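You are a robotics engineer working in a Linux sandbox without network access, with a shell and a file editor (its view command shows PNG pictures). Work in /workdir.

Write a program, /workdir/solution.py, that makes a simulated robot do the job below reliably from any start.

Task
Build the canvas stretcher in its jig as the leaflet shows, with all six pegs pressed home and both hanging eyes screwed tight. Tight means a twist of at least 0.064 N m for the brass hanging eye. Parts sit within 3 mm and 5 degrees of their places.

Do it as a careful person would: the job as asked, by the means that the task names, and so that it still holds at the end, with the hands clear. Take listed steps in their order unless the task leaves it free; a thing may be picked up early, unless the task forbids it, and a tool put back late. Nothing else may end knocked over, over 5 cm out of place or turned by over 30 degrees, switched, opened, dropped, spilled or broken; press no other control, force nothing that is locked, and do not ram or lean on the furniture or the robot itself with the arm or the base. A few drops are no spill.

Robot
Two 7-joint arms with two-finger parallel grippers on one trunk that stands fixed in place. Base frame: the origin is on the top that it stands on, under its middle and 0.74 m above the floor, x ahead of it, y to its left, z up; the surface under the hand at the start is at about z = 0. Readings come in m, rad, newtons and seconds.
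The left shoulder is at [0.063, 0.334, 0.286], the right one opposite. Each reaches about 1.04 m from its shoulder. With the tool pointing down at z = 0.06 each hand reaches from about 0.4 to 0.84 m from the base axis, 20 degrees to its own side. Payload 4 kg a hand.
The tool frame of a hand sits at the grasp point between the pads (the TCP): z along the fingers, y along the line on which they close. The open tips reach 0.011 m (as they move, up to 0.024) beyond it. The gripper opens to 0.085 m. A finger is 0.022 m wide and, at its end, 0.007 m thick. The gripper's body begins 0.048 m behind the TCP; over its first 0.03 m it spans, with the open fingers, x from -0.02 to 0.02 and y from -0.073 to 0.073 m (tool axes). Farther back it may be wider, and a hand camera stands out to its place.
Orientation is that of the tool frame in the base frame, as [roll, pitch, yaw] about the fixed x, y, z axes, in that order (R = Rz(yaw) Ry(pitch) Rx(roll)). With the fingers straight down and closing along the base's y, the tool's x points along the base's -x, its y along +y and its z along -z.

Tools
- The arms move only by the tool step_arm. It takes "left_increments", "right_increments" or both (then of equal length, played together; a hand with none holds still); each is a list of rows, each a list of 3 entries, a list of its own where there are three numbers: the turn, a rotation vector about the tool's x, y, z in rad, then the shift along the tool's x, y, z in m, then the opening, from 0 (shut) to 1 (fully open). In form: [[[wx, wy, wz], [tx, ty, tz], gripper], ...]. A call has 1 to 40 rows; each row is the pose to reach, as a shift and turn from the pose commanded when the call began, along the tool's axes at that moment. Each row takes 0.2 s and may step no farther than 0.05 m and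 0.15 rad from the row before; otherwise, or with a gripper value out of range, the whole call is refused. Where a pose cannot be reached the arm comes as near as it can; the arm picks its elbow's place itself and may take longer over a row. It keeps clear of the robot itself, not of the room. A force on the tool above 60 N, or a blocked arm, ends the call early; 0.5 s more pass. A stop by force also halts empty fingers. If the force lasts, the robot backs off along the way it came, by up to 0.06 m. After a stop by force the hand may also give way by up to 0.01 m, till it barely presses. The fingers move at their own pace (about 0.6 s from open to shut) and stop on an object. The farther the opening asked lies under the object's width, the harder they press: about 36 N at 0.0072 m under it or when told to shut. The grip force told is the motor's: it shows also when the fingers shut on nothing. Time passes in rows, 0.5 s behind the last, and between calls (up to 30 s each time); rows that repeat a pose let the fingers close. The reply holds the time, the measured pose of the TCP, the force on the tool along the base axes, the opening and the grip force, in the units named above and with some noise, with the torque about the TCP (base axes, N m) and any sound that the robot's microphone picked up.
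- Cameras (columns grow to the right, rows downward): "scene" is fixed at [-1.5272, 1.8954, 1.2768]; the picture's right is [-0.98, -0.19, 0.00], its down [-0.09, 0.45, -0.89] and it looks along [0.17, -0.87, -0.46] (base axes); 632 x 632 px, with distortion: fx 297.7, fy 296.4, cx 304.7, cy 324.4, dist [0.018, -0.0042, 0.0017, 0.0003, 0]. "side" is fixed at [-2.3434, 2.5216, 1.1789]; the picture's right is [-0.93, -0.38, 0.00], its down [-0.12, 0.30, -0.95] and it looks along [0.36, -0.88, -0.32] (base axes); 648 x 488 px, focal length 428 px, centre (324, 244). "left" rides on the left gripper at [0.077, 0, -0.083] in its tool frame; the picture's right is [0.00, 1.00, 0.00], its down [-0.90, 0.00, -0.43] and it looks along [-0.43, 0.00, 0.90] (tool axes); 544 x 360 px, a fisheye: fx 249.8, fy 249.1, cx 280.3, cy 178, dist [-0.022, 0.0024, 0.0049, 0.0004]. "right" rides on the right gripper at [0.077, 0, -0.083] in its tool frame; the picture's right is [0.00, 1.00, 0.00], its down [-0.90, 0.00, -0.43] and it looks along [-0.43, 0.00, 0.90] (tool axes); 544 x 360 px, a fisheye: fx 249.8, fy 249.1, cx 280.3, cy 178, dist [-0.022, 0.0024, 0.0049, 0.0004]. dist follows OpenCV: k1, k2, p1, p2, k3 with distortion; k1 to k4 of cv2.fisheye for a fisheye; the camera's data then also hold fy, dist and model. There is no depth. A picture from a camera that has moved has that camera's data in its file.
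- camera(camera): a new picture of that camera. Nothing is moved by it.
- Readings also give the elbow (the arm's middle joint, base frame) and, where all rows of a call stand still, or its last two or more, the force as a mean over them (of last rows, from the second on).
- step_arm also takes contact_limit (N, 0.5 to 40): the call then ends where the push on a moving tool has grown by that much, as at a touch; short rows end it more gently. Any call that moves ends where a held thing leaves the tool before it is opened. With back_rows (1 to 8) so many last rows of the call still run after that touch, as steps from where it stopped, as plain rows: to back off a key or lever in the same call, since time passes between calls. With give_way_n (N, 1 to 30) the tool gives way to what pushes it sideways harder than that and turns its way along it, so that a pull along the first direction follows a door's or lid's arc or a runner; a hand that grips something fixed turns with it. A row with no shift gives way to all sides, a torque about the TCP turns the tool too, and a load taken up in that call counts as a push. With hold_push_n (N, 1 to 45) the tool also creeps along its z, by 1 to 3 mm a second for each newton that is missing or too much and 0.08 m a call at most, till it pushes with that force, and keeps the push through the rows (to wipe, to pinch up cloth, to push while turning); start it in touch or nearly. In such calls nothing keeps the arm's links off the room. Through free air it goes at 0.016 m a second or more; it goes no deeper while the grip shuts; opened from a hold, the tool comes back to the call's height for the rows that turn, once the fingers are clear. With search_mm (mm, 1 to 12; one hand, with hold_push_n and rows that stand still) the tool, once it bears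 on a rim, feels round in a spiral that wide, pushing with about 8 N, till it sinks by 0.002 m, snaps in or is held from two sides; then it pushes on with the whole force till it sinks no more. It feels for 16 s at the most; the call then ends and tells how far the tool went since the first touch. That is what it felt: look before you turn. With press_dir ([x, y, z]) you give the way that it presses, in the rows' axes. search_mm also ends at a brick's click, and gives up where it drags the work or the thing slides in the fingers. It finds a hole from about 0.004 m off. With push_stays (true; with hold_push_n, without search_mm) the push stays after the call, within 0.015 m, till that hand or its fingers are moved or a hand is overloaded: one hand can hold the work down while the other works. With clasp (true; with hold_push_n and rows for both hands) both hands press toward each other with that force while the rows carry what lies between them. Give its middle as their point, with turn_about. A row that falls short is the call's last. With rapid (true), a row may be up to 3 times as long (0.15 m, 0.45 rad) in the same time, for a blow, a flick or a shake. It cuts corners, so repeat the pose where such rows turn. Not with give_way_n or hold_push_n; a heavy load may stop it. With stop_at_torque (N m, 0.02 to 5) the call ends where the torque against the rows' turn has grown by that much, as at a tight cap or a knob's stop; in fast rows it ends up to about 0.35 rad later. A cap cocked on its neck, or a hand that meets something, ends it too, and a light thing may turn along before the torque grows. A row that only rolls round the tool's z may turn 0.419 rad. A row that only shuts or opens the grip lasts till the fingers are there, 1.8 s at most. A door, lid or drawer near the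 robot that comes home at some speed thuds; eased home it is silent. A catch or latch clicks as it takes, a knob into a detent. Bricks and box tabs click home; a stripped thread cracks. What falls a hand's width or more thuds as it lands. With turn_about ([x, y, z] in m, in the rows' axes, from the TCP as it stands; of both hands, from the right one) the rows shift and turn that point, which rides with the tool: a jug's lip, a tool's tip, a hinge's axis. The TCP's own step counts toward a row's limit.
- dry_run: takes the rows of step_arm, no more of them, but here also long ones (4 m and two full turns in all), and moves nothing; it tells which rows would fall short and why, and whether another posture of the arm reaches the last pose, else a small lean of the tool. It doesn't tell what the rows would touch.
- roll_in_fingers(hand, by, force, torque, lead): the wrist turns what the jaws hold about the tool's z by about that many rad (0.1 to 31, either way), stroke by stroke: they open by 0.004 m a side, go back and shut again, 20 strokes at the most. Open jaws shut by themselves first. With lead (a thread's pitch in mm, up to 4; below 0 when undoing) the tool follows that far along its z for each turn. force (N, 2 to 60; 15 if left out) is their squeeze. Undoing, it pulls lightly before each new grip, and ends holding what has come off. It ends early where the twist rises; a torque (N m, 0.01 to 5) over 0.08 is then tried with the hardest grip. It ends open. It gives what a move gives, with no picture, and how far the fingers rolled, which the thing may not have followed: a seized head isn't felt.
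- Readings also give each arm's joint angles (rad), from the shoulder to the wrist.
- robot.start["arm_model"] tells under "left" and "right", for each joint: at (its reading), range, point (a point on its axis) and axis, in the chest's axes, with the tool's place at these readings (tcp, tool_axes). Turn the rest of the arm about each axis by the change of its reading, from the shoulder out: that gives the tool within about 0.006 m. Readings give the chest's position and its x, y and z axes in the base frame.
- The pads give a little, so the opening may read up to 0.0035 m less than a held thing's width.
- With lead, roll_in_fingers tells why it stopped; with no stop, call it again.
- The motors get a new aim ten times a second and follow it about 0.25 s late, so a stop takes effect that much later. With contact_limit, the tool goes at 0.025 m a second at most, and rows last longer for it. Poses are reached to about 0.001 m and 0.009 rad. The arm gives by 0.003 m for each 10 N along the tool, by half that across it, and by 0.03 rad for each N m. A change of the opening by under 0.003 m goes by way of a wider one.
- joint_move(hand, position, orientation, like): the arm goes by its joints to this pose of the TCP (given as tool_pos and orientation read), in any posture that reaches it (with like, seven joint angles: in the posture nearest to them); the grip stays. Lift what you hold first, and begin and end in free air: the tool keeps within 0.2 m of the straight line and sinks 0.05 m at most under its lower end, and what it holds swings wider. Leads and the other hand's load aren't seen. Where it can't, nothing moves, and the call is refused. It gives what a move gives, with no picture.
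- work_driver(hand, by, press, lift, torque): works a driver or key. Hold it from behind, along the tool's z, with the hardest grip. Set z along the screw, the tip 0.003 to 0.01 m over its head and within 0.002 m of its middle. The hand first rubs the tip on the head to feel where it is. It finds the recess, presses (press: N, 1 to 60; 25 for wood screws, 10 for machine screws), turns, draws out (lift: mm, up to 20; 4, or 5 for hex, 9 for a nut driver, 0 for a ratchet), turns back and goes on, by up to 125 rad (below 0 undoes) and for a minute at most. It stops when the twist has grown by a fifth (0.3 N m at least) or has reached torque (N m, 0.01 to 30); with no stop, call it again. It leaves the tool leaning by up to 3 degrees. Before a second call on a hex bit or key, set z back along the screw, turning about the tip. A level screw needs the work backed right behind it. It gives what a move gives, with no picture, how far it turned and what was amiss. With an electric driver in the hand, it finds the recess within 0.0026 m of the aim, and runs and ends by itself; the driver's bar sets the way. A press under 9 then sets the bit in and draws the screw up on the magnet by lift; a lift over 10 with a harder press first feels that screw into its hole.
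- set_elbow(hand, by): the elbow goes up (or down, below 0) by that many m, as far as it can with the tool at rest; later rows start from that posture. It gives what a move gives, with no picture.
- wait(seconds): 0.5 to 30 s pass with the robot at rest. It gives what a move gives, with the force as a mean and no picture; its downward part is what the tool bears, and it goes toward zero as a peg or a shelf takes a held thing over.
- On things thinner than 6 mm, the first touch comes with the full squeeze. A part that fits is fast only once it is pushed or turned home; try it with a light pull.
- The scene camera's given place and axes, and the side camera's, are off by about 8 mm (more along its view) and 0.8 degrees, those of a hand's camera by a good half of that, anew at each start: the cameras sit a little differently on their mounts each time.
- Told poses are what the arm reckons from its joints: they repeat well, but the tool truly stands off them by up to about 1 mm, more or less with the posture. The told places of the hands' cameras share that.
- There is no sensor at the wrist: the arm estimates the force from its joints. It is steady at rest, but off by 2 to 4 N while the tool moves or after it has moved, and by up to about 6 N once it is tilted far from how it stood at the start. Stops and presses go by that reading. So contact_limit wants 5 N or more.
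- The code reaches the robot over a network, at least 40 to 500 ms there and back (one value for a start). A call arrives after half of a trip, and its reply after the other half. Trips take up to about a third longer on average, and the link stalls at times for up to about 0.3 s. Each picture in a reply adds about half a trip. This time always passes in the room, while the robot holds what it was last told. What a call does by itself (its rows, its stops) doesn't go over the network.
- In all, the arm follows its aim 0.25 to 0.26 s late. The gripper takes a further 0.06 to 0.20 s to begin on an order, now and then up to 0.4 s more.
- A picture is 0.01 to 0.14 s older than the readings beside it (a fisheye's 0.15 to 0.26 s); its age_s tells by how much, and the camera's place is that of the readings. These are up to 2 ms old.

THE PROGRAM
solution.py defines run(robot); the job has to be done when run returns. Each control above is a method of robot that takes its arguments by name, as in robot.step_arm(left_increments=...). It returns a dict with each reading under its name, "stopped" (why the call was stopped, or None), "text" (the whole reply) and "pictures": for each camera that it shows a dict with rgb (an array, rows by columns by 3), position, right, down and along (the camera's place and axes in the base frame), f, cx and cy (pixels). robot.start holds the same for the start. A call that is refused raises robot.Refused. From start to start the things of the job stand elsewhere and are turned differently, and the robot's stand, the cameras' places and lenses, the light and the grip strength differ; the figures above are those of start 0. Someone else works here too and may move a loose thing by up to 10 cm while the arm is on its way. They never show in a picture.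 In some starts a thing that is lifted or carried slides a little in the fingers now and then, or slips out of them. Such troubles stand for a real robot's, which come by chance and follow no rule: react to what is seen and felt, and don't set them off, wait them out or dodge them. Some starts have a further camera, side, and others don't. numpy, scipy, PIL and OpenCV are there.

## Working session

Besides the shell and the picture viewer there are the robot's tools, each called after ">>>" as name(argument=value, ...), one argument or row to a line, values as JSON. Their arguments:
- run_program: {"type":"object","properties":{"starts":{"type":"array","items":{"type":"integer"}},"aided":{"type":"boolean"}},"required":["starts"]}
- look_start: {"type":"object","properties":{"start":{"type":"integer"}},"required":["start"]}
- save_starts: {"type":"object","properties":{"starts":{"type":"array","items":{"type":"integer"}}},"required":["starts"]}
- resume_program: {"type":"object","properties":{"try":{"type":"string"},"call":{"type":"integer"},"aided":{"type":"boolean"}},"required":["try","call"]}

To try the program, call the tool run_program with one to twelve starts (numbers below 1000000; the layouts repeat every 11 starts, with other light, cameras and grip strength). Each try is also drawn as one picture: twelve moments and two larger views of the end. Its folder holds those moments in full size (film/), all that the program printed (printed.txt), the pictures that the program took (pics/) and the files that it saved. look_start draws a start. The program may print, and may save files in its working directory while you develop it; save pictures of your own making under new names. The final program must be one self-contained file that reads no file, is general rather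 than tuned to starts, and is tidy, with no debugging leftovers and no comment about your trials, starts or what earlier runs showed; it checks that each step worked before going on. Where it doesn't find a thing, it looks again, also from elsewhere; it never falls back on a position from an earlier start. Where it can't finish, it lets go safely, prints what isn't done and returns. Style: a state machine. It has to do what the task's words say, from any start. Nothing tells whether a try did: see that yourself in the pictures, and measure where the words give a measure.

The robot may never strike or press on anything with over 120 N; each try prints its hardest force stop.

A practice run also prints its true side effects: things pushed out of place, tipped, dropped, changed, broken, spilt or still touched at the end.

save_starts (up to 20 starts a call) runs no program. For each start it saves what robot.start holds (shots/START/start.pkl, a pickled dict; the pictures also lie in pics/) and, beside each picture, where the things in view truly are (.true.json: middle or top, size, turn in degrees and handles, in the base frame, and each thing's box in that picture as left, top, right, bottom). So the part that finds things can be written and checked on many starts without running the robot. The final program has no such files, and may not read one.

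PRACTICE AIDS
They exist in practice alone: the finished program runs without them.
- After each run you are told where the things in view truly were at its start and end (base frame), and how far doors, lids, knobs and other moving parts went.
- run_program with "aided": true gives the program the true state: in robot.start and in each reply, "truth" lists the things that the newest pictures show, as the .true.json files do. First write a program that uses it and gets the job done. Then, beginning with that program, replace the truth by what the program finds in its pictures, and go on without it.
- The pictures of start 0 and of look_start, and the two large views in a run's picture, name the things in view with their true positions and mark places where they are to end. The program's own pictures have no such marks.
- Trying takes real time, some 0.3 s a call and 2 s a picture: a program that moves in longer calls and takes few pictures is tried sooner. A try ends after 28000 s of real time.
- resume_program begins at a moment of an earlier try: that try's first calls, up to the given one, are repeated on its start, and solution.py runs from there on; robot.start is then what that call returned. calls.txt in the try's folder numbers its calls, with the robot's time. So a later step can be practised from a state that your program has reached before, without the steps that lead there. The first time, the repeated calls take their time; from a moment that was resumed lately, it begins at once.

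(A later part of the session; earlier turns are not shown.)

```bash
cd /workdir; cat dev/s5_finders.py
```

```text
# ------------------------------------------------------------------------------------- finding things

CELL = 0.003
BENCH = ((-0.03, -0.69), (0.75, 0.58))
HALF_TURN = np.arange(-90, 90, 2) * DEG


def springs(millimetres, degrees, anchor=np.eye(4)):
    """What holds a fit to its start: how far it may well shift along and turn about the axes of
    the anchor, which is a frame in the thing's own axes."""
    axes, origin = anchor[:3, :3].T, anchor[:3, 3]
    to_anchor = np.block([[axes, -axes @ np.cross(np.eye(3), origin)], [np.zeros((3, 3)), axes]])
    return to_anchor * 2.5 / np.r_[np.multiply(millimetres, 0.001), np.multiply(degrees, DEG)][:, None]


FREE = springs((80, 80, 80), (45, 45, 45))
LYING = springs((80, 80, 80), (1.5, 45, 45))
ON_BENCH = springs((80, 80, 0.8), (0.15, 0.15, 45))
NUDGED = springs((4, 4, 5), (0.1, 0.1, 0.7))


def mosaic(views, material, height, covered=(), unseen=0.0):
    """The bench from above: from -0.5 to 0.5, how well the views agree that the material is at this height."""
    points = floor_points(*BENCH, height, CELL)
    total = weights = 0
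    for view in views:
        weight = view.sample(view.free, points) * ramp(unit(view.eye - points)[..., 2], 0.45, 0.9) ** 2
        total, weights = total + weight * (view.sample(view.maps[material], points) - 0.5), weights + weight
    shares = (total + 0.002 * unseen) / (weights + 0.002)
    for box in covered:
        shares[box.distance(points) < 0.003] = -0.5
    return np.float32(shares)


def peaks(scores, spacing, least, count):
    """The cells of the highest local maxima."""
    cells, kept = np.argwhere((scores == maximum_filter(scores, spacing)) & (scores > least)), []
    for cell in cells[np.argsort(-scores[tuple(cells.T)])]:
        if len(kept) < count and all(np.abs(cell - other).max() > spacing / 2 for other in kept):
            kept.append(cell)
    return kept


def rough_places(shares, kind, yaws, count, least=0.45):
    """Where the kind's pattern fits the mosaic best: level poses on the bench."""
    reach = int(np.linalg.norm(np.abs(kind.pattern)[:, :4].reshape(-1, 2, 2).max(2), axis=1).max() / CELL) + 1
    around = floor_points([-reach * CELL] * 2, [(reach + 0.5) * CELL] * 2, 0, CELL)
    scores = []
    for yaw in yaws:
        x, y, _ = (around @ turn(yaw * Z)[:3, :3]).transpose(2, 0, 1)
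        patches = [(ramp(np.minimum.reduce([x - x0, x1 - x, y - y0, y1 - y]), -CELL / 2, CELL / 2), weight)
                   for x0, x1, y0, y1, weight in kind.pattern]
        kernel = sum(weight * patch / patch.sum() for patch, weight in patches)
        scores.append(cv2.filter2D(shares, -1, np.float32(kernel), borderType=cv2.BORDER_REPLICATE))
    turns = np.argmax(scores, 0)
    return [level(*(BENCH[0] + CELL * cell), 0, yaws[turns[tuple(cell)]])
            for cell in peaks(np.max(scores, 0), 9, least, count)]


def improve(pose, start, slopes, misses, stiffness):
    """One least squares step of the pose; the springs hold it to the start pose."""
    back = inverse(pose) @ start
    slopes = np.vstack([*slopes, stiffness])
    misses = np.concatenate([*misses, stiffness @ np.r_[back[:3, 3], rotvec_of(back[:3, :3])]])
    step = np.linalg.lstsq(slopes, misses, rcond=None)[0]
    step /= max(1, np.linalg.norm(step[:3]) / 0.005, np.linalg.norm(step[3:]) / 0.25)
    return pose @ frame(step[:3]) @ turn(step[3:])


def edge_misses(view, outline, pose, shade, reach, boxes):
    """For the edge samples that the view shows: their index, how many pixels off the picture has
    the edge, the slopes of that, and how clear the edge is."""
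    points, outward = outline[:, :3].copy(), outline[:, 3:6]
    sight = unit(apply(inverse(pose), view.eye) - points)
    points[:, 2] -= outline[:, 6] * ((sight * outward).sum(1) > 0)
    index = np.flatnonzero((sight[:, 2] > 0.35) & view.shows(apply(pose, points + 0.002 * outward), boxes)
                           & view.shows(apply(pose, points - 0.002 * outward)))
    if not len(index):
        return index, np.zeros(0), np.zeros((0, 6)), np.zeros(0)
    points, outward = points[index], outward[index]
    pixels, slopes = view.slopes(pose, points)
    tangent = unit(np.einsum("ni,nij->nj", np.cross(Z, outward), slopes[:, :3]))
    normal = tangent[:, ::-1] * [1, -1]
    scale = np.einsum("ni,nij,nj->n", outward, slopes[:, :3], normal)
    normal *= np.sign(scale)[:, None]
    span = max(2.0, reach * np.median(np.abs(scale)))
    steps = np.arange(-np.ceil(span) - 1, np.ceil(span) + 1.1, 0.25)
    across = np.float32(pixels[:, None] + steps[:, None] * normal[:, None])
    profile = gaussian_filter1d(cv2.remap(view.maps[shade], across[..., 0], across[..., 1], cv2.INTER_LINEAR), 3, 1)
    fall, steps = profile[:, :-8] - profile[:, 8:], steps[4:-4]
    best = (fall * np.exp(-0.5 * (steps / span) ** 2)).argmax(1)
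    near = np.maximum(fall - 0.6 * fall[np.arange(len(fall)), best, None], 0) * (np.abs(steps - steps[best, None]) < 1.6)
    misses = near @ steps / (near.sum(1) + 1e-9)
    return index, misses, np.einsum("nij,nj->ni", slopes, normal), ramp(fall[np.arange(len(fall)), best], 0.02, 0.12)


def fit_edges(views, outline, start, stiffness, shade, reach=0.006, boxes=()):
    """The pose near the start at which the outline lies on the edges in the views, and for each
    sample the share of the views showing it that agree (NaN if none shows it)."""
    pose = start
    for reach in reach * np.array([1, 1, 0.7, 0.5, 0.3, 0.2, 0.2]):
        found = [edge_misses(view, outline, pose, shade, reach, boxes) for view in views]
        index, misses, slopes, clear = (np.concatenate(column) for column in zip(*found))
        weights = np.sqrt(clear / (1 + (misses / max(0.6, 500 * reach)) ** 2))
        pose = improve(pose, start, [slopes * weights[:, None]], [misses * weights], stiffness)
    agree = np.bincount(index, (np.abs(misses) < 1.2) & (clear > 0.3), len(outline))
    shown = np.bincount(index, minlength=len(outline))
    return pose, np.where(shown, agree / np.maximum(shown, 1), np.nan)


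def fit_thing(views, kind, start, stiffness=FREE, least_shown=0.5, shade="bright", **options):
    """The thing as fitted to the views; its quality is the share of its outline that they confirm."""
    pose, agreement = fit_edges(views, kind.outline, start, stiffness, "green" if kind is JIG else shade, **options)
    return Thing(kind, pose, np.nansum(agreement) / max(np.isfinite(agreement).sum(), least_shown * len(agreement)))


def best_of(things, least):
    best = max(things, key=lambda thing: thing.quality, default=None)
    return best if best and best.quality >= least else None


def find_leaflet(views):
    """The middle of the leaflet's lower edge, x toward the wall."""
    places = rough_places(mosaic(views, "paper", 0.003), LEAFLET, np.arange(-20, 21, 2) * DEG, 1, 0.5)
    return places[0] if places else None


def find_jig(views, last_seen=None, boxes=()):
    places = rough_places(mosaic(views, "plate", PLATE_TOP), JIG, HALF_TURN, 4, 0.15)
    fits = [fit_thing(views, JIG, pose, ON_BENCH, reach=0.008) for pose in places]
    if last_seen:
        fits.append(fit_thing(views, JIG, last_seen.pose, ON_BENCH, boxes=boxes))
    return best_of(fits, 0.5)


def find_peg_board(views, covered):
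    places = rough_places(mosaic(views, "wood", 0.026, covered), PEG_BOARD, HALF_TURN, 2)
    return best_of([fit_thing(views, PEG_BOARD, pose @ turn(half * Z), ON_BENCH) for pose in places for half in (0, np.pi)], 0.6)


def overlap(a, b):
    spine = a.centre + np.outer(np.linspace(-0.4, 0.4, 9) * a.kind.size[0], a.pose[:3, 0])
    return (b.boxes[0].distance(spine) < 0.004).mean() > 0.4


def find_bars(views, covered, kinds, height, tilts, stages):
    """Fits of bars of these kinds with their middle at about this height. Each fit starts from one of
    the tilts (rotation vectors in degrees) and goes through the stages (stiffness and reach)."""
    shares = mosaic(views, "wood", height + 0.003, covered)
    bars = []
    for kind in kinds:
        for pose, tilt in itertools.product(rough_places(shares, kind, HALF_TURN, 12, 0.3), tilts):
            bar = Thing(kind, raised(pose, height) @ turn(tilt * DEG) @ frame(-kind.size[2] / 2 * Z))
            if not any(other.quality > 0.93 and overlap(bar, other) for other in bars):
                for stiffness, reach in stages:
                    bar = fit_thing(views, kind, bar.pose, stiffness, 0.8, reach=reach)
                bars.append(bar)
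    return bars


def distinct(bars):
    """Of fits that overlap the best one, if it is good enough."""
    found = []
    for bar in sorted(bars, key=lambda bar: -bar.quality):
        if bar.quality > 0.65 and not any(overlap(bar, other) for other in found):
            found.append(bar)
    return found


def window(view, point, reach):
    """The pixels (rows by columns by 2) of the picture within reach of the point."""
    half = int(reach * view.focal[0] / np.linalg.norm(point - view.eye)) + 3
    steps = np.arange(-half, half + 1)
    return np.float32(np.dstack(np.meshgrid(steps, steps)) + np.round(view.project(point)))


def crop(image, pixels):
    return cv2.remap(image, pixels[..., 0], pixels[..., 1], cv2.INTER_NEAREST)


def silhouette(view, balls, pixels):
    """How many pixels outside the image of the balls each pixel lies, and which ball is nearest."""
    centres = view.project(balls[:, :3]).astype(np.float32)
    radii = balls[:, 3] * view.focal[0] / np.linalg.norm(balls[:, :3] - view.eye, axis=1)
    outside = np.hypot(pixels[..., :1] - centres[:, 0], pixels[..., 1:] - centres[:, 1]) - np.float32(radii)
    return outside.min(-1), outside.argmin(-1)


def contrast(outside, scale, weights=1.0):
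    """Weights that compare a silhouette with a band round it; scale is in pixels per metre."""
    inside = ramp(outside, 0.5, -0.5) * weights
    band = ramp(outside, 1, 2) * (outside < 2 + 0.003 * scale) * weights
    return np.float32(inside / (inside.sum() + 1) - band / (band.sum() + 1))


def resting_attitudes(kind):
    """Ways in which a small part may stand or lie, each with its middle at the origin."""
    if kind is PEG:
        tilts = [(0 * X, 1, 360), (180 * X, 1, 360), (45 * X, 8, 360), (88 * X, 18, 360)]
    else:
        tilts = [(0 * X, 6, 180), (92 * X, 24, 360)] + [(tilt * axis, 12, 360) for tilt in (55, 130) for axis in (X, Y)]
    return [turn(yaw * Z) @ turn(tilt * DEG) @ frame(-kind.size[2] / 2 * Z)
            for tilt, count, span in tilts for yaw in np.arange(count) * span * DEG / count]


def rough_parts(views, kind, spot, reach, count):
    """The poses near the spot at which the part's silhouette suits the views best."""
    across = np.arange(-reach, reach + 1e-6, 0.002)
    places = grid(spot[0] + across, spot[1] + across, np.arange(0.004, 0.056, 0.0025))
    attitudes = resting_attitudes(kind)
    scores = np.zeros((len(attitudes), len(places)))
    for view in views:
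        small = window(view, spot, kind.size[2] / 2 + 0.006)
        large = window(view, spot, kind.size[2] / 2 + reach + 0.035)
        shares = crop(view.maps[kind.material], large)
        lookup = np.float32(view.project(places) - view.project(spot) + len(large) // 2).reshape(len(across), -1, 2)
        for score, attitude in zip(scores, attitudes):
            outside, _ = silhouette(view, Thing(kind, moved(attitude, spot)).balls, small)
            response = cv2.filter2D(shares, -1, contrast(outside, view.focal[0] / np.linalg.norm(spot - view.eye)))
            score += cv2.remap(response, lookup[..., 0], lookup[..., 1], cv2.INTER_LINEAR).ravel()
    return [moved(attitudes[i], places[scores[i].argmax()]) for i in np.argsort(-scores.max(1))[:count]]


def silhouette_misses(view, part, blur, boxes):
    """Slopes and misses of the pixels along the part's outline, and how well the view confirms it."""
    balls, pixels = part.balls, window(view, part.centre, part.kind.size[2] / 2 + 0.008)
    fronts = balls[:, :3] + balls[:, 3:] * unit(view.eye - balls[:, :3])
    shown = np.flatnonzero(~view.hidden(fronts, boxes))
    if len(shown) < len(balls) / 4:
        return np.zeros((0, 6)), np.zeros(0), np.nan
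    outside, nearest = silhouette(view, balls[shown], pixels)
    nearest = shown[nearest]
    depths = np.linalg.norm(fronts - view.eye, axis=1)[nearest, None]
    usable = crop(view.free, pixels) * ~view.hidden(view.eye + depths * view.rays(pixels), boxes)
    shares = crop(view.maps[part.kind.material], pixels)
    quality = (contrast(outside, view.focal[0] / depths.mean(), usable) * shares).sum()
    rim = (np.abs(outside) < 3 * blur) & (usable > 0)
    centres, slopes = view.slopes(part.pose, part.kind.balls[:, :3])
    expected = 1 / (1 + np.exp(1.7 * outside[rim] / blur))
    misses = cv2.GaussianBlur(shares, (0, 0), 0.8 * blur)[rim] - expected
    trust = np.where(misses > 0, 1 / np.sqrt(1 + (misses / 0.4) ** 2), 1)
    swell = trust * 1.7 / blur * expected * (1 - expected)
    slopes = swell[:, None] * np.einsum("nij,nj->ni", slopes[nearest[rim]], unit(pixels[rim] - centres[nearest[rim]]))
    both = np.c_[slopes, trust * misses]
    both -= np.outer(swell, swell @ both) / (swell @ swell + 1e-9)     # a fatter or thinner image tells nothing
    return both[:, :6], both[:, 6], quality if usable[outside < 0].mean() > 0.3 else np.nan


def fit_part(views, kind, start, stiffness=FREE, boxes=()):
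    """The small part as fitted to the views; its quality is how well it stands out in them."""
    pose, covers = start, [view.in_front_of(Thing(kind, start).centre, 0.025, boxes) for view in views]
    for blur in (2, 2, 1.4, 1.4, 1, 1, 1, 1):
        slopes, misses, qualities = zip(*[silhouette_misses(view, Thing(kind, pose), blur, cover)
                                          for view, cover in zip(views, covers)])
        pose = improve(pose, start, slopes, misses, stiffness)
    return Thing(kind, pose, np.nansum(qualities) / max(np.isfinite(qualities).sum(), min(2, len(views))))


def find_part(views, kind, spot, boxes, reach=0.012):
    """The part of this kind near the spot, from the four views that show it nearest."""
    views = [view for view in views if view.shows(spot[None] + 0.008 * Z, boxes)[0]]
    views = sorted(views, key=lambda view: np.linalg.norm(view.eye - spot) / unit(view.eye - spot)[2])[:4]
    if len(views) < 2:
        return None
    fits = [fit_part(views, kind, pose, boxes=boxes) for pose in rough_parts(views, kind, spot, reach, 3)]
    return best_of([fit for fit in fits if fit.bottom > -0.005], 0.0)


def part_spots(views, kind, covered, count):
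    """Places where something has the colour of this kind of part."""
    heights = np.array([0.006, 0.018, 0.03, 0.042])
    layers = np.array([cv2.GaussianBlur(mosaic(views, kind.material, height, covered, -0.5), (0, 0), kind.size[0] / 3 / CELL)
                       for height in heights]) + 0.5
    return [np.r_[BENCH[0] + CELL * cell, heights[layers[:, cell[0], cell[1]].argmax()]]
            for cell in peaks(layers.max(0), 9, 0.12, count)]
```

```bash
cd /workdir; cat dev/s1_geometry.py dev/s2_arm.py
```

```text
"""Builds the canvas stretcher in its jig: long bars, short bars, brace, six pegs, two hanging eyes.

The job is a state machine (class Job, at the end). It rests on three layers: a model of the arms
that plans clear paths, hand cameras that calibrate themselves, and finders that fit the shapes of
the parts to the pictures. Lengths are in metres, angles in radians, poses are 4 x 4 matrices.
"""
import contextlib
import itertools
from dataclasses import dataclass, field

import cv2
import numpy as np
from scipy.ndimage import gaussian_filter1d, maximum_filter
from scipy.optimize import least_squares
from scipy.spatial.transform import Rotation

# ------------------------------------------------------------------------------------- geometry

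X, Y, Z = np.eye(3)
DEG = np.pi / 180


def unit(v):
    v = np.asarray(v, float)
    return v / (np.linalg.norm(v, axis=-1, keepdims=True) + 1e-12)


def frame(origin=(0, 0, 0), axes=np.eye(3)):
    pose = np.eye(4)
    pose[:3, :3], pose[:3, 3] = axes, origin
    return pose


def turn(rotvec):
    return frame(axes=Rotation.from_rotvec(rotvec).as_matrix())


def level(x, y, z, yaw=0.0):
    return frame((x, y, z)) @ turn(yaw * Z)


def along(origin, z_axis, y_hint):
    """The frame at origin with this z axis, and its y axis as near to the hint as it can be."""
    z = unit(z_axis)
    x = unit(np.cross(y_hint, z))
    return frame(origin, np.array([x, np.cross(z, x), z]).T)


def inverse(pose):
    return frame(-pose[:3, :3].T @ pose[:3, 3], pose[:3, :3].T)


def apply(pose, points):
    return np.asarray(points, float) @ pose[:3, :3].T + pose[:3, 3]


def moved(pose, offset):
    """The pose shifted along the base axes."""
    return frame(offset) @ pose


def raised(poses, height):
    return moved(poses, height * Z)


def rotvec_of(axes):
    return Rotation.from_matrix(axes).as_rotvec()


def between(a, b, t):
    """The pose at the share t of the straight way from a to b."""
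    step = inverse(a) @ b
    return a @ frame(t * step[:3, 3]) @ turn(t * rotvec_of(step[:3, :3]))


def distance(a, b):
    return float(np.linalg.norm(a[:3, 3] - b[:3, 3]))


def swing_between(a, b):
    return float(np.linalg.norm(rotvec_of(a[:3, :3].T @ b[:3, :3])))


def angle(u, v):
    return float(np.arccos(np.clip(unit(u) @ unit(v), -1, 1)))


def heading(direction):
    return float(np.arctan2(direction[1], direction[0]))


def compass(yaw):
    return np.array([np.cos(yaw), np.sin(yaw), 0.0])


def grid(*values):
    return np.array(list(itertools.product(*values)), float)


@dataclass(eq=False)
class Box:
    pose: np.ndarray
    half: tuple

    def distance(self, points):
        """Signed distance of the points from the box."""
        out = np.abs((points - self.pose[:3, 3]) @ self.pose[:3, :3]) - self.half
        return np.linalg.norm(np.maximum(out, 0), axis=-1) + np.minimum(out.max(-1), 0)

    def hides(self, eye, points, margin=-0.001):
        """Which of the sight lines from the eye to the points pass through the box, grown by the margin."""
        start, half = (eye - self.pose[:3, 3]) @ self.pose[:3, :3], np.array(self.half) + margin
        way = (points - eye) @ self.pose[:3, :3] + 1e-12
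        low, high = (-half - start) / way, (half - start) / way
        enter, leave = np.minimum(low, high).max(-1), np.maximum(low, high).min(-1)
        return (enter < leave) & (enter < 1) & (leave > 0)

    def corners(self):
        return apply(self.pose, grid(*[(-h, h) for h in self.half]))


def slab(pose, xs, ys, zs):
    """The box that spans these ranges in the axes of the pose."""
    spans = np.array([xs, ys, zs], float)
    return Box(pose @ frame(spans.mean(1)), np.abs(spans[:, 1] - spans[:, 0]) / 2)


class Trouble(Exception):
    """A step did not work; the state machine gets the hand clear and decides what comes next."""


class NoWay(Trouble):
    """The working arm has no posture or no path for a move."""


class Surprise(Trouble):
    """The bench is not as it was known, so it has to be surveyed again."""


# ------------------------------------------------------------------------------------- the arms

FULL_GAP = 0.085
FINGER_HALF_WIDTH = 0.011
JOINT_MARGIN = np.array([0.05, 0.05, 0.05, 0.03, 0.05, 0.04, 0.06])
LEAST_ELBOW_BEND = 0.3
COLUMN_RADIUS = 0.048
TOUCH_FORCE = 6
POLE = [slab(np.eye(4), (-0.2, 0.025), (-0.025, 0.025), (0, 0.9)),
        slab(np.eye(4), (-0.09, 0.078), (-0.055, 0.055), (0, 0.115))]


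def tip_reach(gap):
    """How far the finger tips stand beyond the TCP: they swing forward as they close."""
    link = 0.057
    return 0.024 - link + np.sqrt(link ** 2 - (gap / 2 - 0.005) ** 2)


def finger_points(gap):
    """Points on the outside of both finger ends, in the tool frame."""
    rows = [(x, side * (gap / 2 + back * thickness), tip_reach(gap) - depth)
            for depth, thickness in ((0, 0.007), (0.004, 0.007), (0.009, 0.008), (0.015, 0.012),
                                     (0.024, 0.013), (0.034, 0.014))
            for x in np.linspace(-FINGER_HALF_WIDTH, FINGER_HALF_WIDTH, 4)
            for back in (0, 1) for side in (-1, 1)]
    return np.array(rows)


def hand_balls(gap, tips=True):
    """The hand from its finger tips to the wrist, as rows of x, y, z, radius in the tool frame."""
    tip = tip_reach(gap)
    one_side = [(0, gap / 2 + 0.008, tip - 0.044, 0.014), (0, gap / 2 + 0.018, tip - 0.056, 0.017),
                (0, 0.044 + 0.17 * gap, -0.062, 0.019), (0, 0.05 + 0.08 * gap, -0.078, 0.019),
                (0, 0.014, -0.076, 0.03), (0.06, 0.024, -0.155, 0.026)]
    if tips:
        one_side += [(x, gap / 2 + 0.004, tip - depth, 0.006)
                     for x in (-0.006, 0.006) for depth in (0.005, 0.022)]
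    balls = [(x, side * y, z, r) for x, y, z, r in one_side for side in (-1, 1)]
    balls += [(0, 0, z, 0.04) for z in np.arange(-0.12, -0.29, -0.032)]
    balls += [(-0.038, 0, -0.102, 0.027), (0.082, 0, -0.101, 0.022), (0.052, 0, -0.118, 0.012)]
    return np.array(balls)


def place_balls(poses, balls):
    return balls[:, :3] @ poses[:, :3, :3].transpose(0, 2, 1) + poses[:, None, :3, 3]


def box_clearance(centres, radii, boxes):
    """For each set of balls, the least gap to any of the boxes."""
    least = np.full(len(centres), 1.0)
    for box in boxes:
        least = np.minimum(least, (box.distance(centres) - radii).min(1))
    return least


def ball_clearance(centres, radii, others, other_radii):
    """For each set of balls, the least gap to its (or the one) set of other balls."""
    squares = ((centres ** 2).sum(-1)[..., None] + (others ** 2).sum(-1)[..., None, :]
               - 2 * centres @ np.swapaxes(others, -1, -2))
    return (np.sqrt(np.maximum(squares, 0)) - radii[:, None] - other_radii).min((1, 2))


class Chain:
    """Kinematics of one arm; every method takes a batch of postures."""

    LINK_RADII = np.array([0.058] * 8 + [0.048] * 6)

    def __init__(self, model, chest):
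        self.rest = np.array(model["at"])
        self.low, self.high = np.array(model["range"]).T + [JOINT_MARGIN, -JOINT_MARGIN]
        self.low[3] = LEAST_ELBOW_BEND
        self.points = np.array(model["point"]) + chest
        self.axes = unit(model["axis"])
        self.tool = frame(model["tcp"] + chest, Rotation.from_matrix(np.array(model["tool_axes"]).T).as_matrix())
        self.foot = self.points[0] * [1, 1, 0]
        self.column = grid([self.foot[0]], [self.foot[1]], np.linspace(0, self.points[1, 2], 13), [COLUMN_RADIUS])

    def forward(self, postures):
        """Tool poses, and a point on and the direction of each joint's axis."""
        change = np.atleast_2d(postures) - self.rest
        poses = np.tile(np.eye(4), (len(change), 1, 1))
        points, axes = np.zeros((2, len(change), 7, 3))
        for j, (point, axis) in enumerate(zip(self.points, self.axes)):
            points[:, j] = poses[:, :3, :3] @ point + poses[:, :3, 3]
            axes[:, j] = poses[:, :3, :3] @ axis
            twist = np.zeros((4, 4))
            twist[:3, :3] = np.cross(np.eye(3), axis)
            twist[:3, 3] = np.cross(point, axis)
            a = change[:, j, None, None]
            poses = poses @ (np.eye(4) + np.sin(a) * twist + (1 - np.cos(a)) * (twist @ twist))
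        return poses @ self.tool, points, axes

    def solve(self, goals, seeds, rounds=25):
        """Postures near the seeds that reach the goals, and which of them do."""
        postures = np.clip(seeds, self.low, self.high)
        for _ in range(rounds):
            poses, points, axes = self.forward(postures)
            error = np.c_[goals[:, :3, 3] - poses[:, :3, 3],
                          0.3 * rotvec_of(goals[:, :3, :3] @ poses[:, :3, :3].transpose(0, 2, 1))]
            reached = np.linalg.norm(error, axis=1) < 0.001
            if reached.all():
                break
            slopes = np.concatenate([np.cross(axes, poses[:, None, :3, 3] - points), 0.3 * axes], 2)
            for _ in range(2):
                square = slopes.transpose(0, 2, 1) @ slopes + 1e-4 * np.eye(6)
                step = (slopes @ np.linalg.solve(square, error[..., None]))[..., 0]
                slopes[((postures >= self.high) & (step > 0)) | ((postures <= self.low) & (step < 0))] = 0
            step /= np.maximum(1, np.abs(step).max(1, keepdims=True) / 0.4)
            postures = np.clip(postures + step, self.low, self.high)
        return postures, reached

    def links(self, points):
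        """Centres of the balls that stand for the upper arm and the forearm."""
        shoulder, elbow, wrist = points[:, 1, None], points[:, 3, None], points[:, 5, None]
        return np.concatenate([shoulder + np.linspace(0, 1, 8)[:, None] * (elbow - shoulder),
                               elbow + np.linspace(1 / 6, 1, 6)[:, None] * (wrist - elbow)], 1)

    def body(self, posture):
        """The column, the links and the open hand as rows of x, y, z, radius."""
        poses, points, _ = self.forward(posture)
        hand = hand_balls(FULL_GAP)
        return np.r_[self.column, np.c_[self.links(points)[0], self.LINK_RADII], np.c_[place_balls(poses, hand)[0], hand[:, 3]]]

    def seeds(self, goals, count):
        """For each goal, rough elbow-up postures that face it, with elbow and wrist varied."""
        wrists = goals[:, :3, 3] - 0.3 * goals[:, :3, 2] - self.points[1]
        facing = np.arctan2(wrists[:, 1], wrists[:, 0]) * np.sign(self.axes[0, 2])
        spread = np.random.default_rng(0).uniform(-1, 1, (count, 7))
        seeds = np.tile([0, 0.6, 0, 1.6, 0, 0.9, 0] + spread * [0.3, 0.3, 1.3, 0.4, 1.2, 0.7, 2.8], (len(goals), 1, 1))
        seeds[..., 0] += facing[:, None]
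        return seeds


class Planner:
    """Finds postures and joint paths for one arm that keep clear of the robot and of the room."""

    TRAVEL_MARGIN = 0.012
    SELF_MARGIN = 0.008

    def __init__(self, arm, other, boxes, gap, load=None):
        """load: balls (in the tool frame) of what the hand carries."""
        self.arm, self.chain, self.boxes = arm, arm.chain, boxes
        self.tall = [box for box in boxes if box.corners()[:, 2].max() > 0.08]
        self.carrying = load is not None
        self.balls = hand_balls(gap) if load is None else np.r_[hand_balls(gap), load]
        robot = np.r_[arm.chain.column, other.chain.body(other.posture)]
        self.robot, self.robot_radii = robot[:, :3], robot[:, 3]

    def body_clearance(self, poses, points):
        """The least gap from the arm to the robot itself, and from its links to the room."""
        hand, links, radii = place_balls(poses, self.balls), self.chain.links(points), self.balls[:, 3]
        own = len(self.chain.column)
        gaps = [ball_clearance(hand, radii, self.robot, self.robot_radii),
                ball_clearance(hand, radii, links[:, :6], Chain.LINK_RADII[:6]),
                ball_clearance(links, Chain.LINK_RADII, self.robot[own:], self.robot_radii[own:]) - 0.015,
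                box_clearance(np.concatenate([hand, links], 1), np.r_[radii, Chain.LINK_RADII], POLE),
                box_clearance(links, Chain.LINK_RADII, self.tall) - 0.01,
                (links[..., 2] - Chain.LINK_RADII).min(1) - 0.07]
        return np.min(gaps, 0)

    def clearance(self, postures):
        poses, points, _ = self.chain.forward(postures)
        hand, radii = place_balls(poses, self.balls), self.balls[:, 3]
        return np.min([self.body_clearance(poses, points), box_clearance(hand, radii, self.boxes),
                       (hand[..., 2] - radii).min(1)], 0)

    def hand_clearance(self, poses, gaps):
        """The least gap from the hand alone to the room and the columns, true to the finger tips."""
        body = hand_balls(max(gaps), tips=False)
        centres, columns = place_balls(poses, body), slice(2 * len(self.chain.column))
        least = ball_clearance(centres, body[:, 3], self.robot[columns], self.robot_radii[columns]) - self.SELF_MARGIN
        tips = place_balls(poses, np.vstack([finger_points(gap) for gap in gaps]))
        for points, radii in ((tips, 0), (centres, body[:, 3] + 0.003)):
            least = np.minimum(least, (points[..., 2] - radii).min(1))
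            for box in self.boxes + POLE:
                if box.distance(points[:, ::7]).min() < np.max(radii) + 0.04:
                    alive = least > 0
                    least[alive] = np.minimum(least[alive], box_clearance(points[alive], radii, [box]))
        return least

    def postures(self, starts, ends=None, near=None, count=10):
        """For each start pose, the best posture from which the tool can go straight on to the end
        pose, and its cost (infinite where there is none)."""
        if not len(starts):
            return np.zeros((0, 7)), np.zeros(0)
        near = self.arm.posture if near is None else near
        seeds = self.chain.seeds(starts, count)
        seeds[:, 0] = near
        postures, good = self.chain.solve(np.repeat(starts, count, 0), seeds.reshape(-1, 7))
        index = np.flatnonzero(good)
        cost = np.full(len(postures), np.inf)
        if len(index):
            first = last = postures[index]
            room = self.clearance(first)
            fine = room > self.SELF_MARGIN
            if ends is not None:
                last, reached = self.chain.solve(ends[index // count], first, 12)
                poses, points, _ = self.chain.forward(last)
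                room = np.minimum(room, self.body_clearance(poses, points))
                steady = np.abs(last - first).max(1) < 0.8 + swing_between(starts[0], ends[0])
                fine &= reached & steady & (room > self.SELF_MARGIN)
            slack = np.min([np.minimum(q - self.chain.low, self.chain.high - q) for q in (first, last)], 0)
            costs = (0.3 * np.abs(first - near).max(1) + 0.05 * np.abs(first - near).sum(1)
                     + np.exp(-slack / 0.08).sum(1) + np.exp(-room / 0.012)
                     + 0.5 * np.maximum(np.abs(first[:, [2, 4]]) - 1.6, 0).sum(1)
                     + 2 * np.maximum(0.25 - last[:, 5], 0)
                     + sum(4 * np.exp(-np.abs(first - posture).max(1) / 0.3) for posture in self.arm.shunned))
            cost[index] = np.where(fine, costs, np.inf)
        best = cost.reshape(-1, count).argmin(1) + count * np.arange(len(starts))
        return postures[best], cost[best]

    def route(self, goal):
        """Postures to pass through on the way to the goal posture."""
        start = self.arm.posture
        ends = np.array([start, goal])
        end_room = np.minimum(self.clearance(ends), self.TRAVEL_MARGIN) - 0.002
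        end_heights = self.chain.forward(ends)[0][:, 2, 3]

        def clear(a, b, ceiling=1.0):
            way = np.linspace(a, b, int(np.abs(b - a).max() / 0.025) + 2)
            away = np.abs(way[:, None] - ends).max(2)
            needed = np.minimum(self.TRAVEL_MARGIN, (end_room + 0.03 * away).min(1))
            tool = self.chain.forward(way)[0][:, :3, 3]
            sag = min(tool[0, 2], tool[-1, 2]) - tool[:, 2].min()
            bow = np.linalg.norm(tool - np.linspace(tool[0], tool[-1], len(tool)), axis=1).max()
            return (sag < 0.04 and bow < 0.15 and tool[:, 2].max() < ceiling
                    and (self.clearance(way) > needed).all())

        for rise in (0.03, 0.07, 0.15) if self.carrying else (1.0,):
            ceiling = end_heights.max() + rise
            if clear(start, goal, ceiling):
                return [goal]
            for path in self.bowed_paths(start, goal, min(rise, 0.12) - 0.015):
                if all(clear(a, b, ceiling) for a, b in zip(path, path[1:])):
                    return self.shortened(path, lambda a, b: clear(a, b, ceiling))
        return self.shortened(self.random_path(start, goal, clear), clear)

    def bowed_paths(self, start, goal, rise):
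        """Paths on which the tool keeps its attitude and bows up and aside from the straight line."""
        a, b = self.chain.forward([start, goal])[0]
        shares = np.linspace(0, 1, int(max(np.abs(goal - start).max() / 0.35, distance(a, b) / 0.08)) + 3)[1:-1]
        seeds = start + np.outer(shares, goal - start)
        swung = self.chain.forward(seeds)[0]
        aside = np.cross(Z, unit((b - a)[:3, 3] * [1, 1, 0]))
        for offset, up in itertools.product((0, 0.06, -0.06, 0.13, -0.13, 0.2, -0.2), (rise / 2, rise)):
            goals = [along((1 - t) * a[:3, 3] + t * b[:3, 3] + np.sin(np.pi * t) * offset * aside + up * Z,
                           (1 - t) * a[:3, 2] + t * b[:3, 2], pose[:3, 1]) for t, pose in zip(shares, swung)]
            postures, reached = self.chain.solve(np.array(goals), seeds, 15)
            path = [start, *postures[reached], goal]
            if np.abs(np.diff(path, axis=0)).max() < 1.2:
                yield path

    def random_path(self, start, goal, clear):
        """Two trees of postures grow from both ends until they meet."""
        rng = np.random.default_rng(1)
        trees = [[[start]], [[goal]]]
        for attempt in range(400):
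            middle = start + rng.random() * (goal - start)
            target = np.clip(middle + rng.normal(0, 0.3 + attempt / 400, 7), self.chain.low, self.chain.high)
            tips = []
            for tree in trees[::1 if attempt % 2 else -1]:
                branch = min(tree, key=lambda path: np.linalg.norm(path[-1] - target))
                while (step := np.abs(target - branch[-1]).max()) > 1e-9:
                    following = branch[-1] + (target - branch[-1]) * min(1, 0.5 / step)
                    if not clear(branch[-1], following):
                        break
                    branch = branch + [following]
                    tree.append(branch)
                target = branch[-1]
                tips.append(branch)
            if np.allclose(tips[0][-1], tips[1][-1]):
                from_start, from_goal = tips[::1 if attempt % 2 else -1]
                return from_start + from_goal[-2::-1]
        raise NoWay(f"no clear path for the {self.arm.name} arm")

    @staticmethod
    def shortened(path, clear):
        """The path without its start and without the postures that it can do without."""
        kept, i = [], 0
        while i < len(path) - 1:
            i = next(j for j in range(len(path) - 1, i, -1) if j == i + 1 or clear(path[i], path[j]))
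            kept.append(path[i])
        return kept


class Arm:
    """One arm with its gripper and camera: sends the calls and keeps track of what was commanded."""

    def __init__(self, robot, name, readings):
        self.robot, self.name, self.readings = robot, name, readings
        self.chain = Chain(robot.start["arm_model"][name], np.array(robot.start["chest position"]))
        self.aim = self.pose
        self.opening = self.gap
        self.camera_fix, self.cast = np.zeros(6), None
        self.shunned = []       # postures to which there was no way

    @property
    def pose(self):
        axes = Rotation.from_euler("xyz", self.readings[self.name + "_orientation"]).as_matrix()
        return frame(self.readings[self.name + "_tool_pos"], axes)

    @property
    def posture(self):
        return np.array(self.readings[self.name + "_joint angles"])

    @property
    def gap(self):
        return self.readings[self.name + "_finger_gap"]

    @property
    def wrist_roll(self):
        """How far the last joint is turned about the tool's z."""
        return self.posture[6] * np.sign(self.chain.axes[6] @ self.chain.tool[:3, 2])

    def call(self, control, **arguments):
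        try:
            reply = getattr(self.robot, control)(**arguments)
        except self.robot.Refused as refusal:
            raise NoWay(f"{control} was refused: {refusal}") from None
        self.readings.update(reply)
        return reply

    def go(self, *goals, step=0.02, rest=0, **options):
        """Straight through the goals, then still for so many rows. Returns what stopped it, if anything."""
        rows, last, opening = [], self.aim, float(np.clip(self.opening / FULL_GAP, 0, 1))
        for goal in goals:
            count = int(max(distance(last, goal) / step, swing_between(last, goal) / 0.14)) + 1
            for share in np.arange(1, count + 1) / count:
                row = inverse(self.aim) @ between(last, goal, share)
                rows.append([rotvec_of(row[:3, :3]).tolist(), row[:3, 3].tolist(), opening])
            last = goal
        reply = self.call("step_arm", **{self.name + "_increments": rows + rows[-1:] * rest}, **options)
        limited = "out of reach" in reply["text"]
        self.aim = self.pose if reply["stopped"] or limited or "hold_push_n" in options else last
        if limited and not reply["stopped"] and (distance(self.pose, last) > 0.003 or swing_between(self.pose, last) > 0.05):
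            raise NoWay(f"the {self.name} arm is at the end of its reach")
        return reply["stopped"]

    def touch_down(self, goal, beyond=0.0, force=TOUCH_FORCE):
        """Gently down to the goal or beyond, or till it touches. Returns how far above the goal it ends."""
        self.go(raised(goal, -beyond), step=max(0.002, distance(self.aim, goal) / 25), contact_limit=force)
        return self.pose[2, 3] - goal[2, 3]

    def rise(self, height):
        with contextlib.suppress(NoWay):
            return self.go(raised(self.aim, height))

    def roll(self, by):
        with contextlib.suppress(NoWay):
            self.go(self.aim @ turn(by / 2 * Z), self.aim @ turn(by * Z))

    def settle(self, goal, within=0.0005, swing=0.015, tries=2):
        """Goes to the goal and takes up what the joints leave over."""
        self.go(goal, rest=1)
        for _ in range(tries):
            if distance(self.pose, goal) < within and swing_between(self.pose, goal) < swing:
                break
            self.go(between(self.aim, self.aim @ inverse(self.pose) @ goal, 0.7), rest=1)

    def set_gap(self, gap):
        if gap != self.opening:
            self.opening = gap
            self.go(self.aim)

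    def swing(self, posture, pose=None):
        """By the joints to the posture, or to the pose in the posture nearest to it."""
        pose = self.chain.forward(posture)[0][0] if pose is None else pose
        reply = self.call("joint_move", hand=self.name, position=pose[:3, 3].tolist(), like=posture.tolist(),
                          orientation=Rotation.from_matrix(pose[:3, :3]).as_euler("xyz").tolist())
        self.aim = self.pose if reply["stopped"] else pose
        if reply["stopped"]:
            raise Trouble(reply["stopped"])

    def travel(self, planner, posture, pose=None):
        try:
            *waypoints, last = planner.route(posture)
            for waypoint in waypoints:
                self.swing(waypoint)
            self.swing(last, pose)
        except NoWay:
            self.shunned.append(posture)
            raise
```

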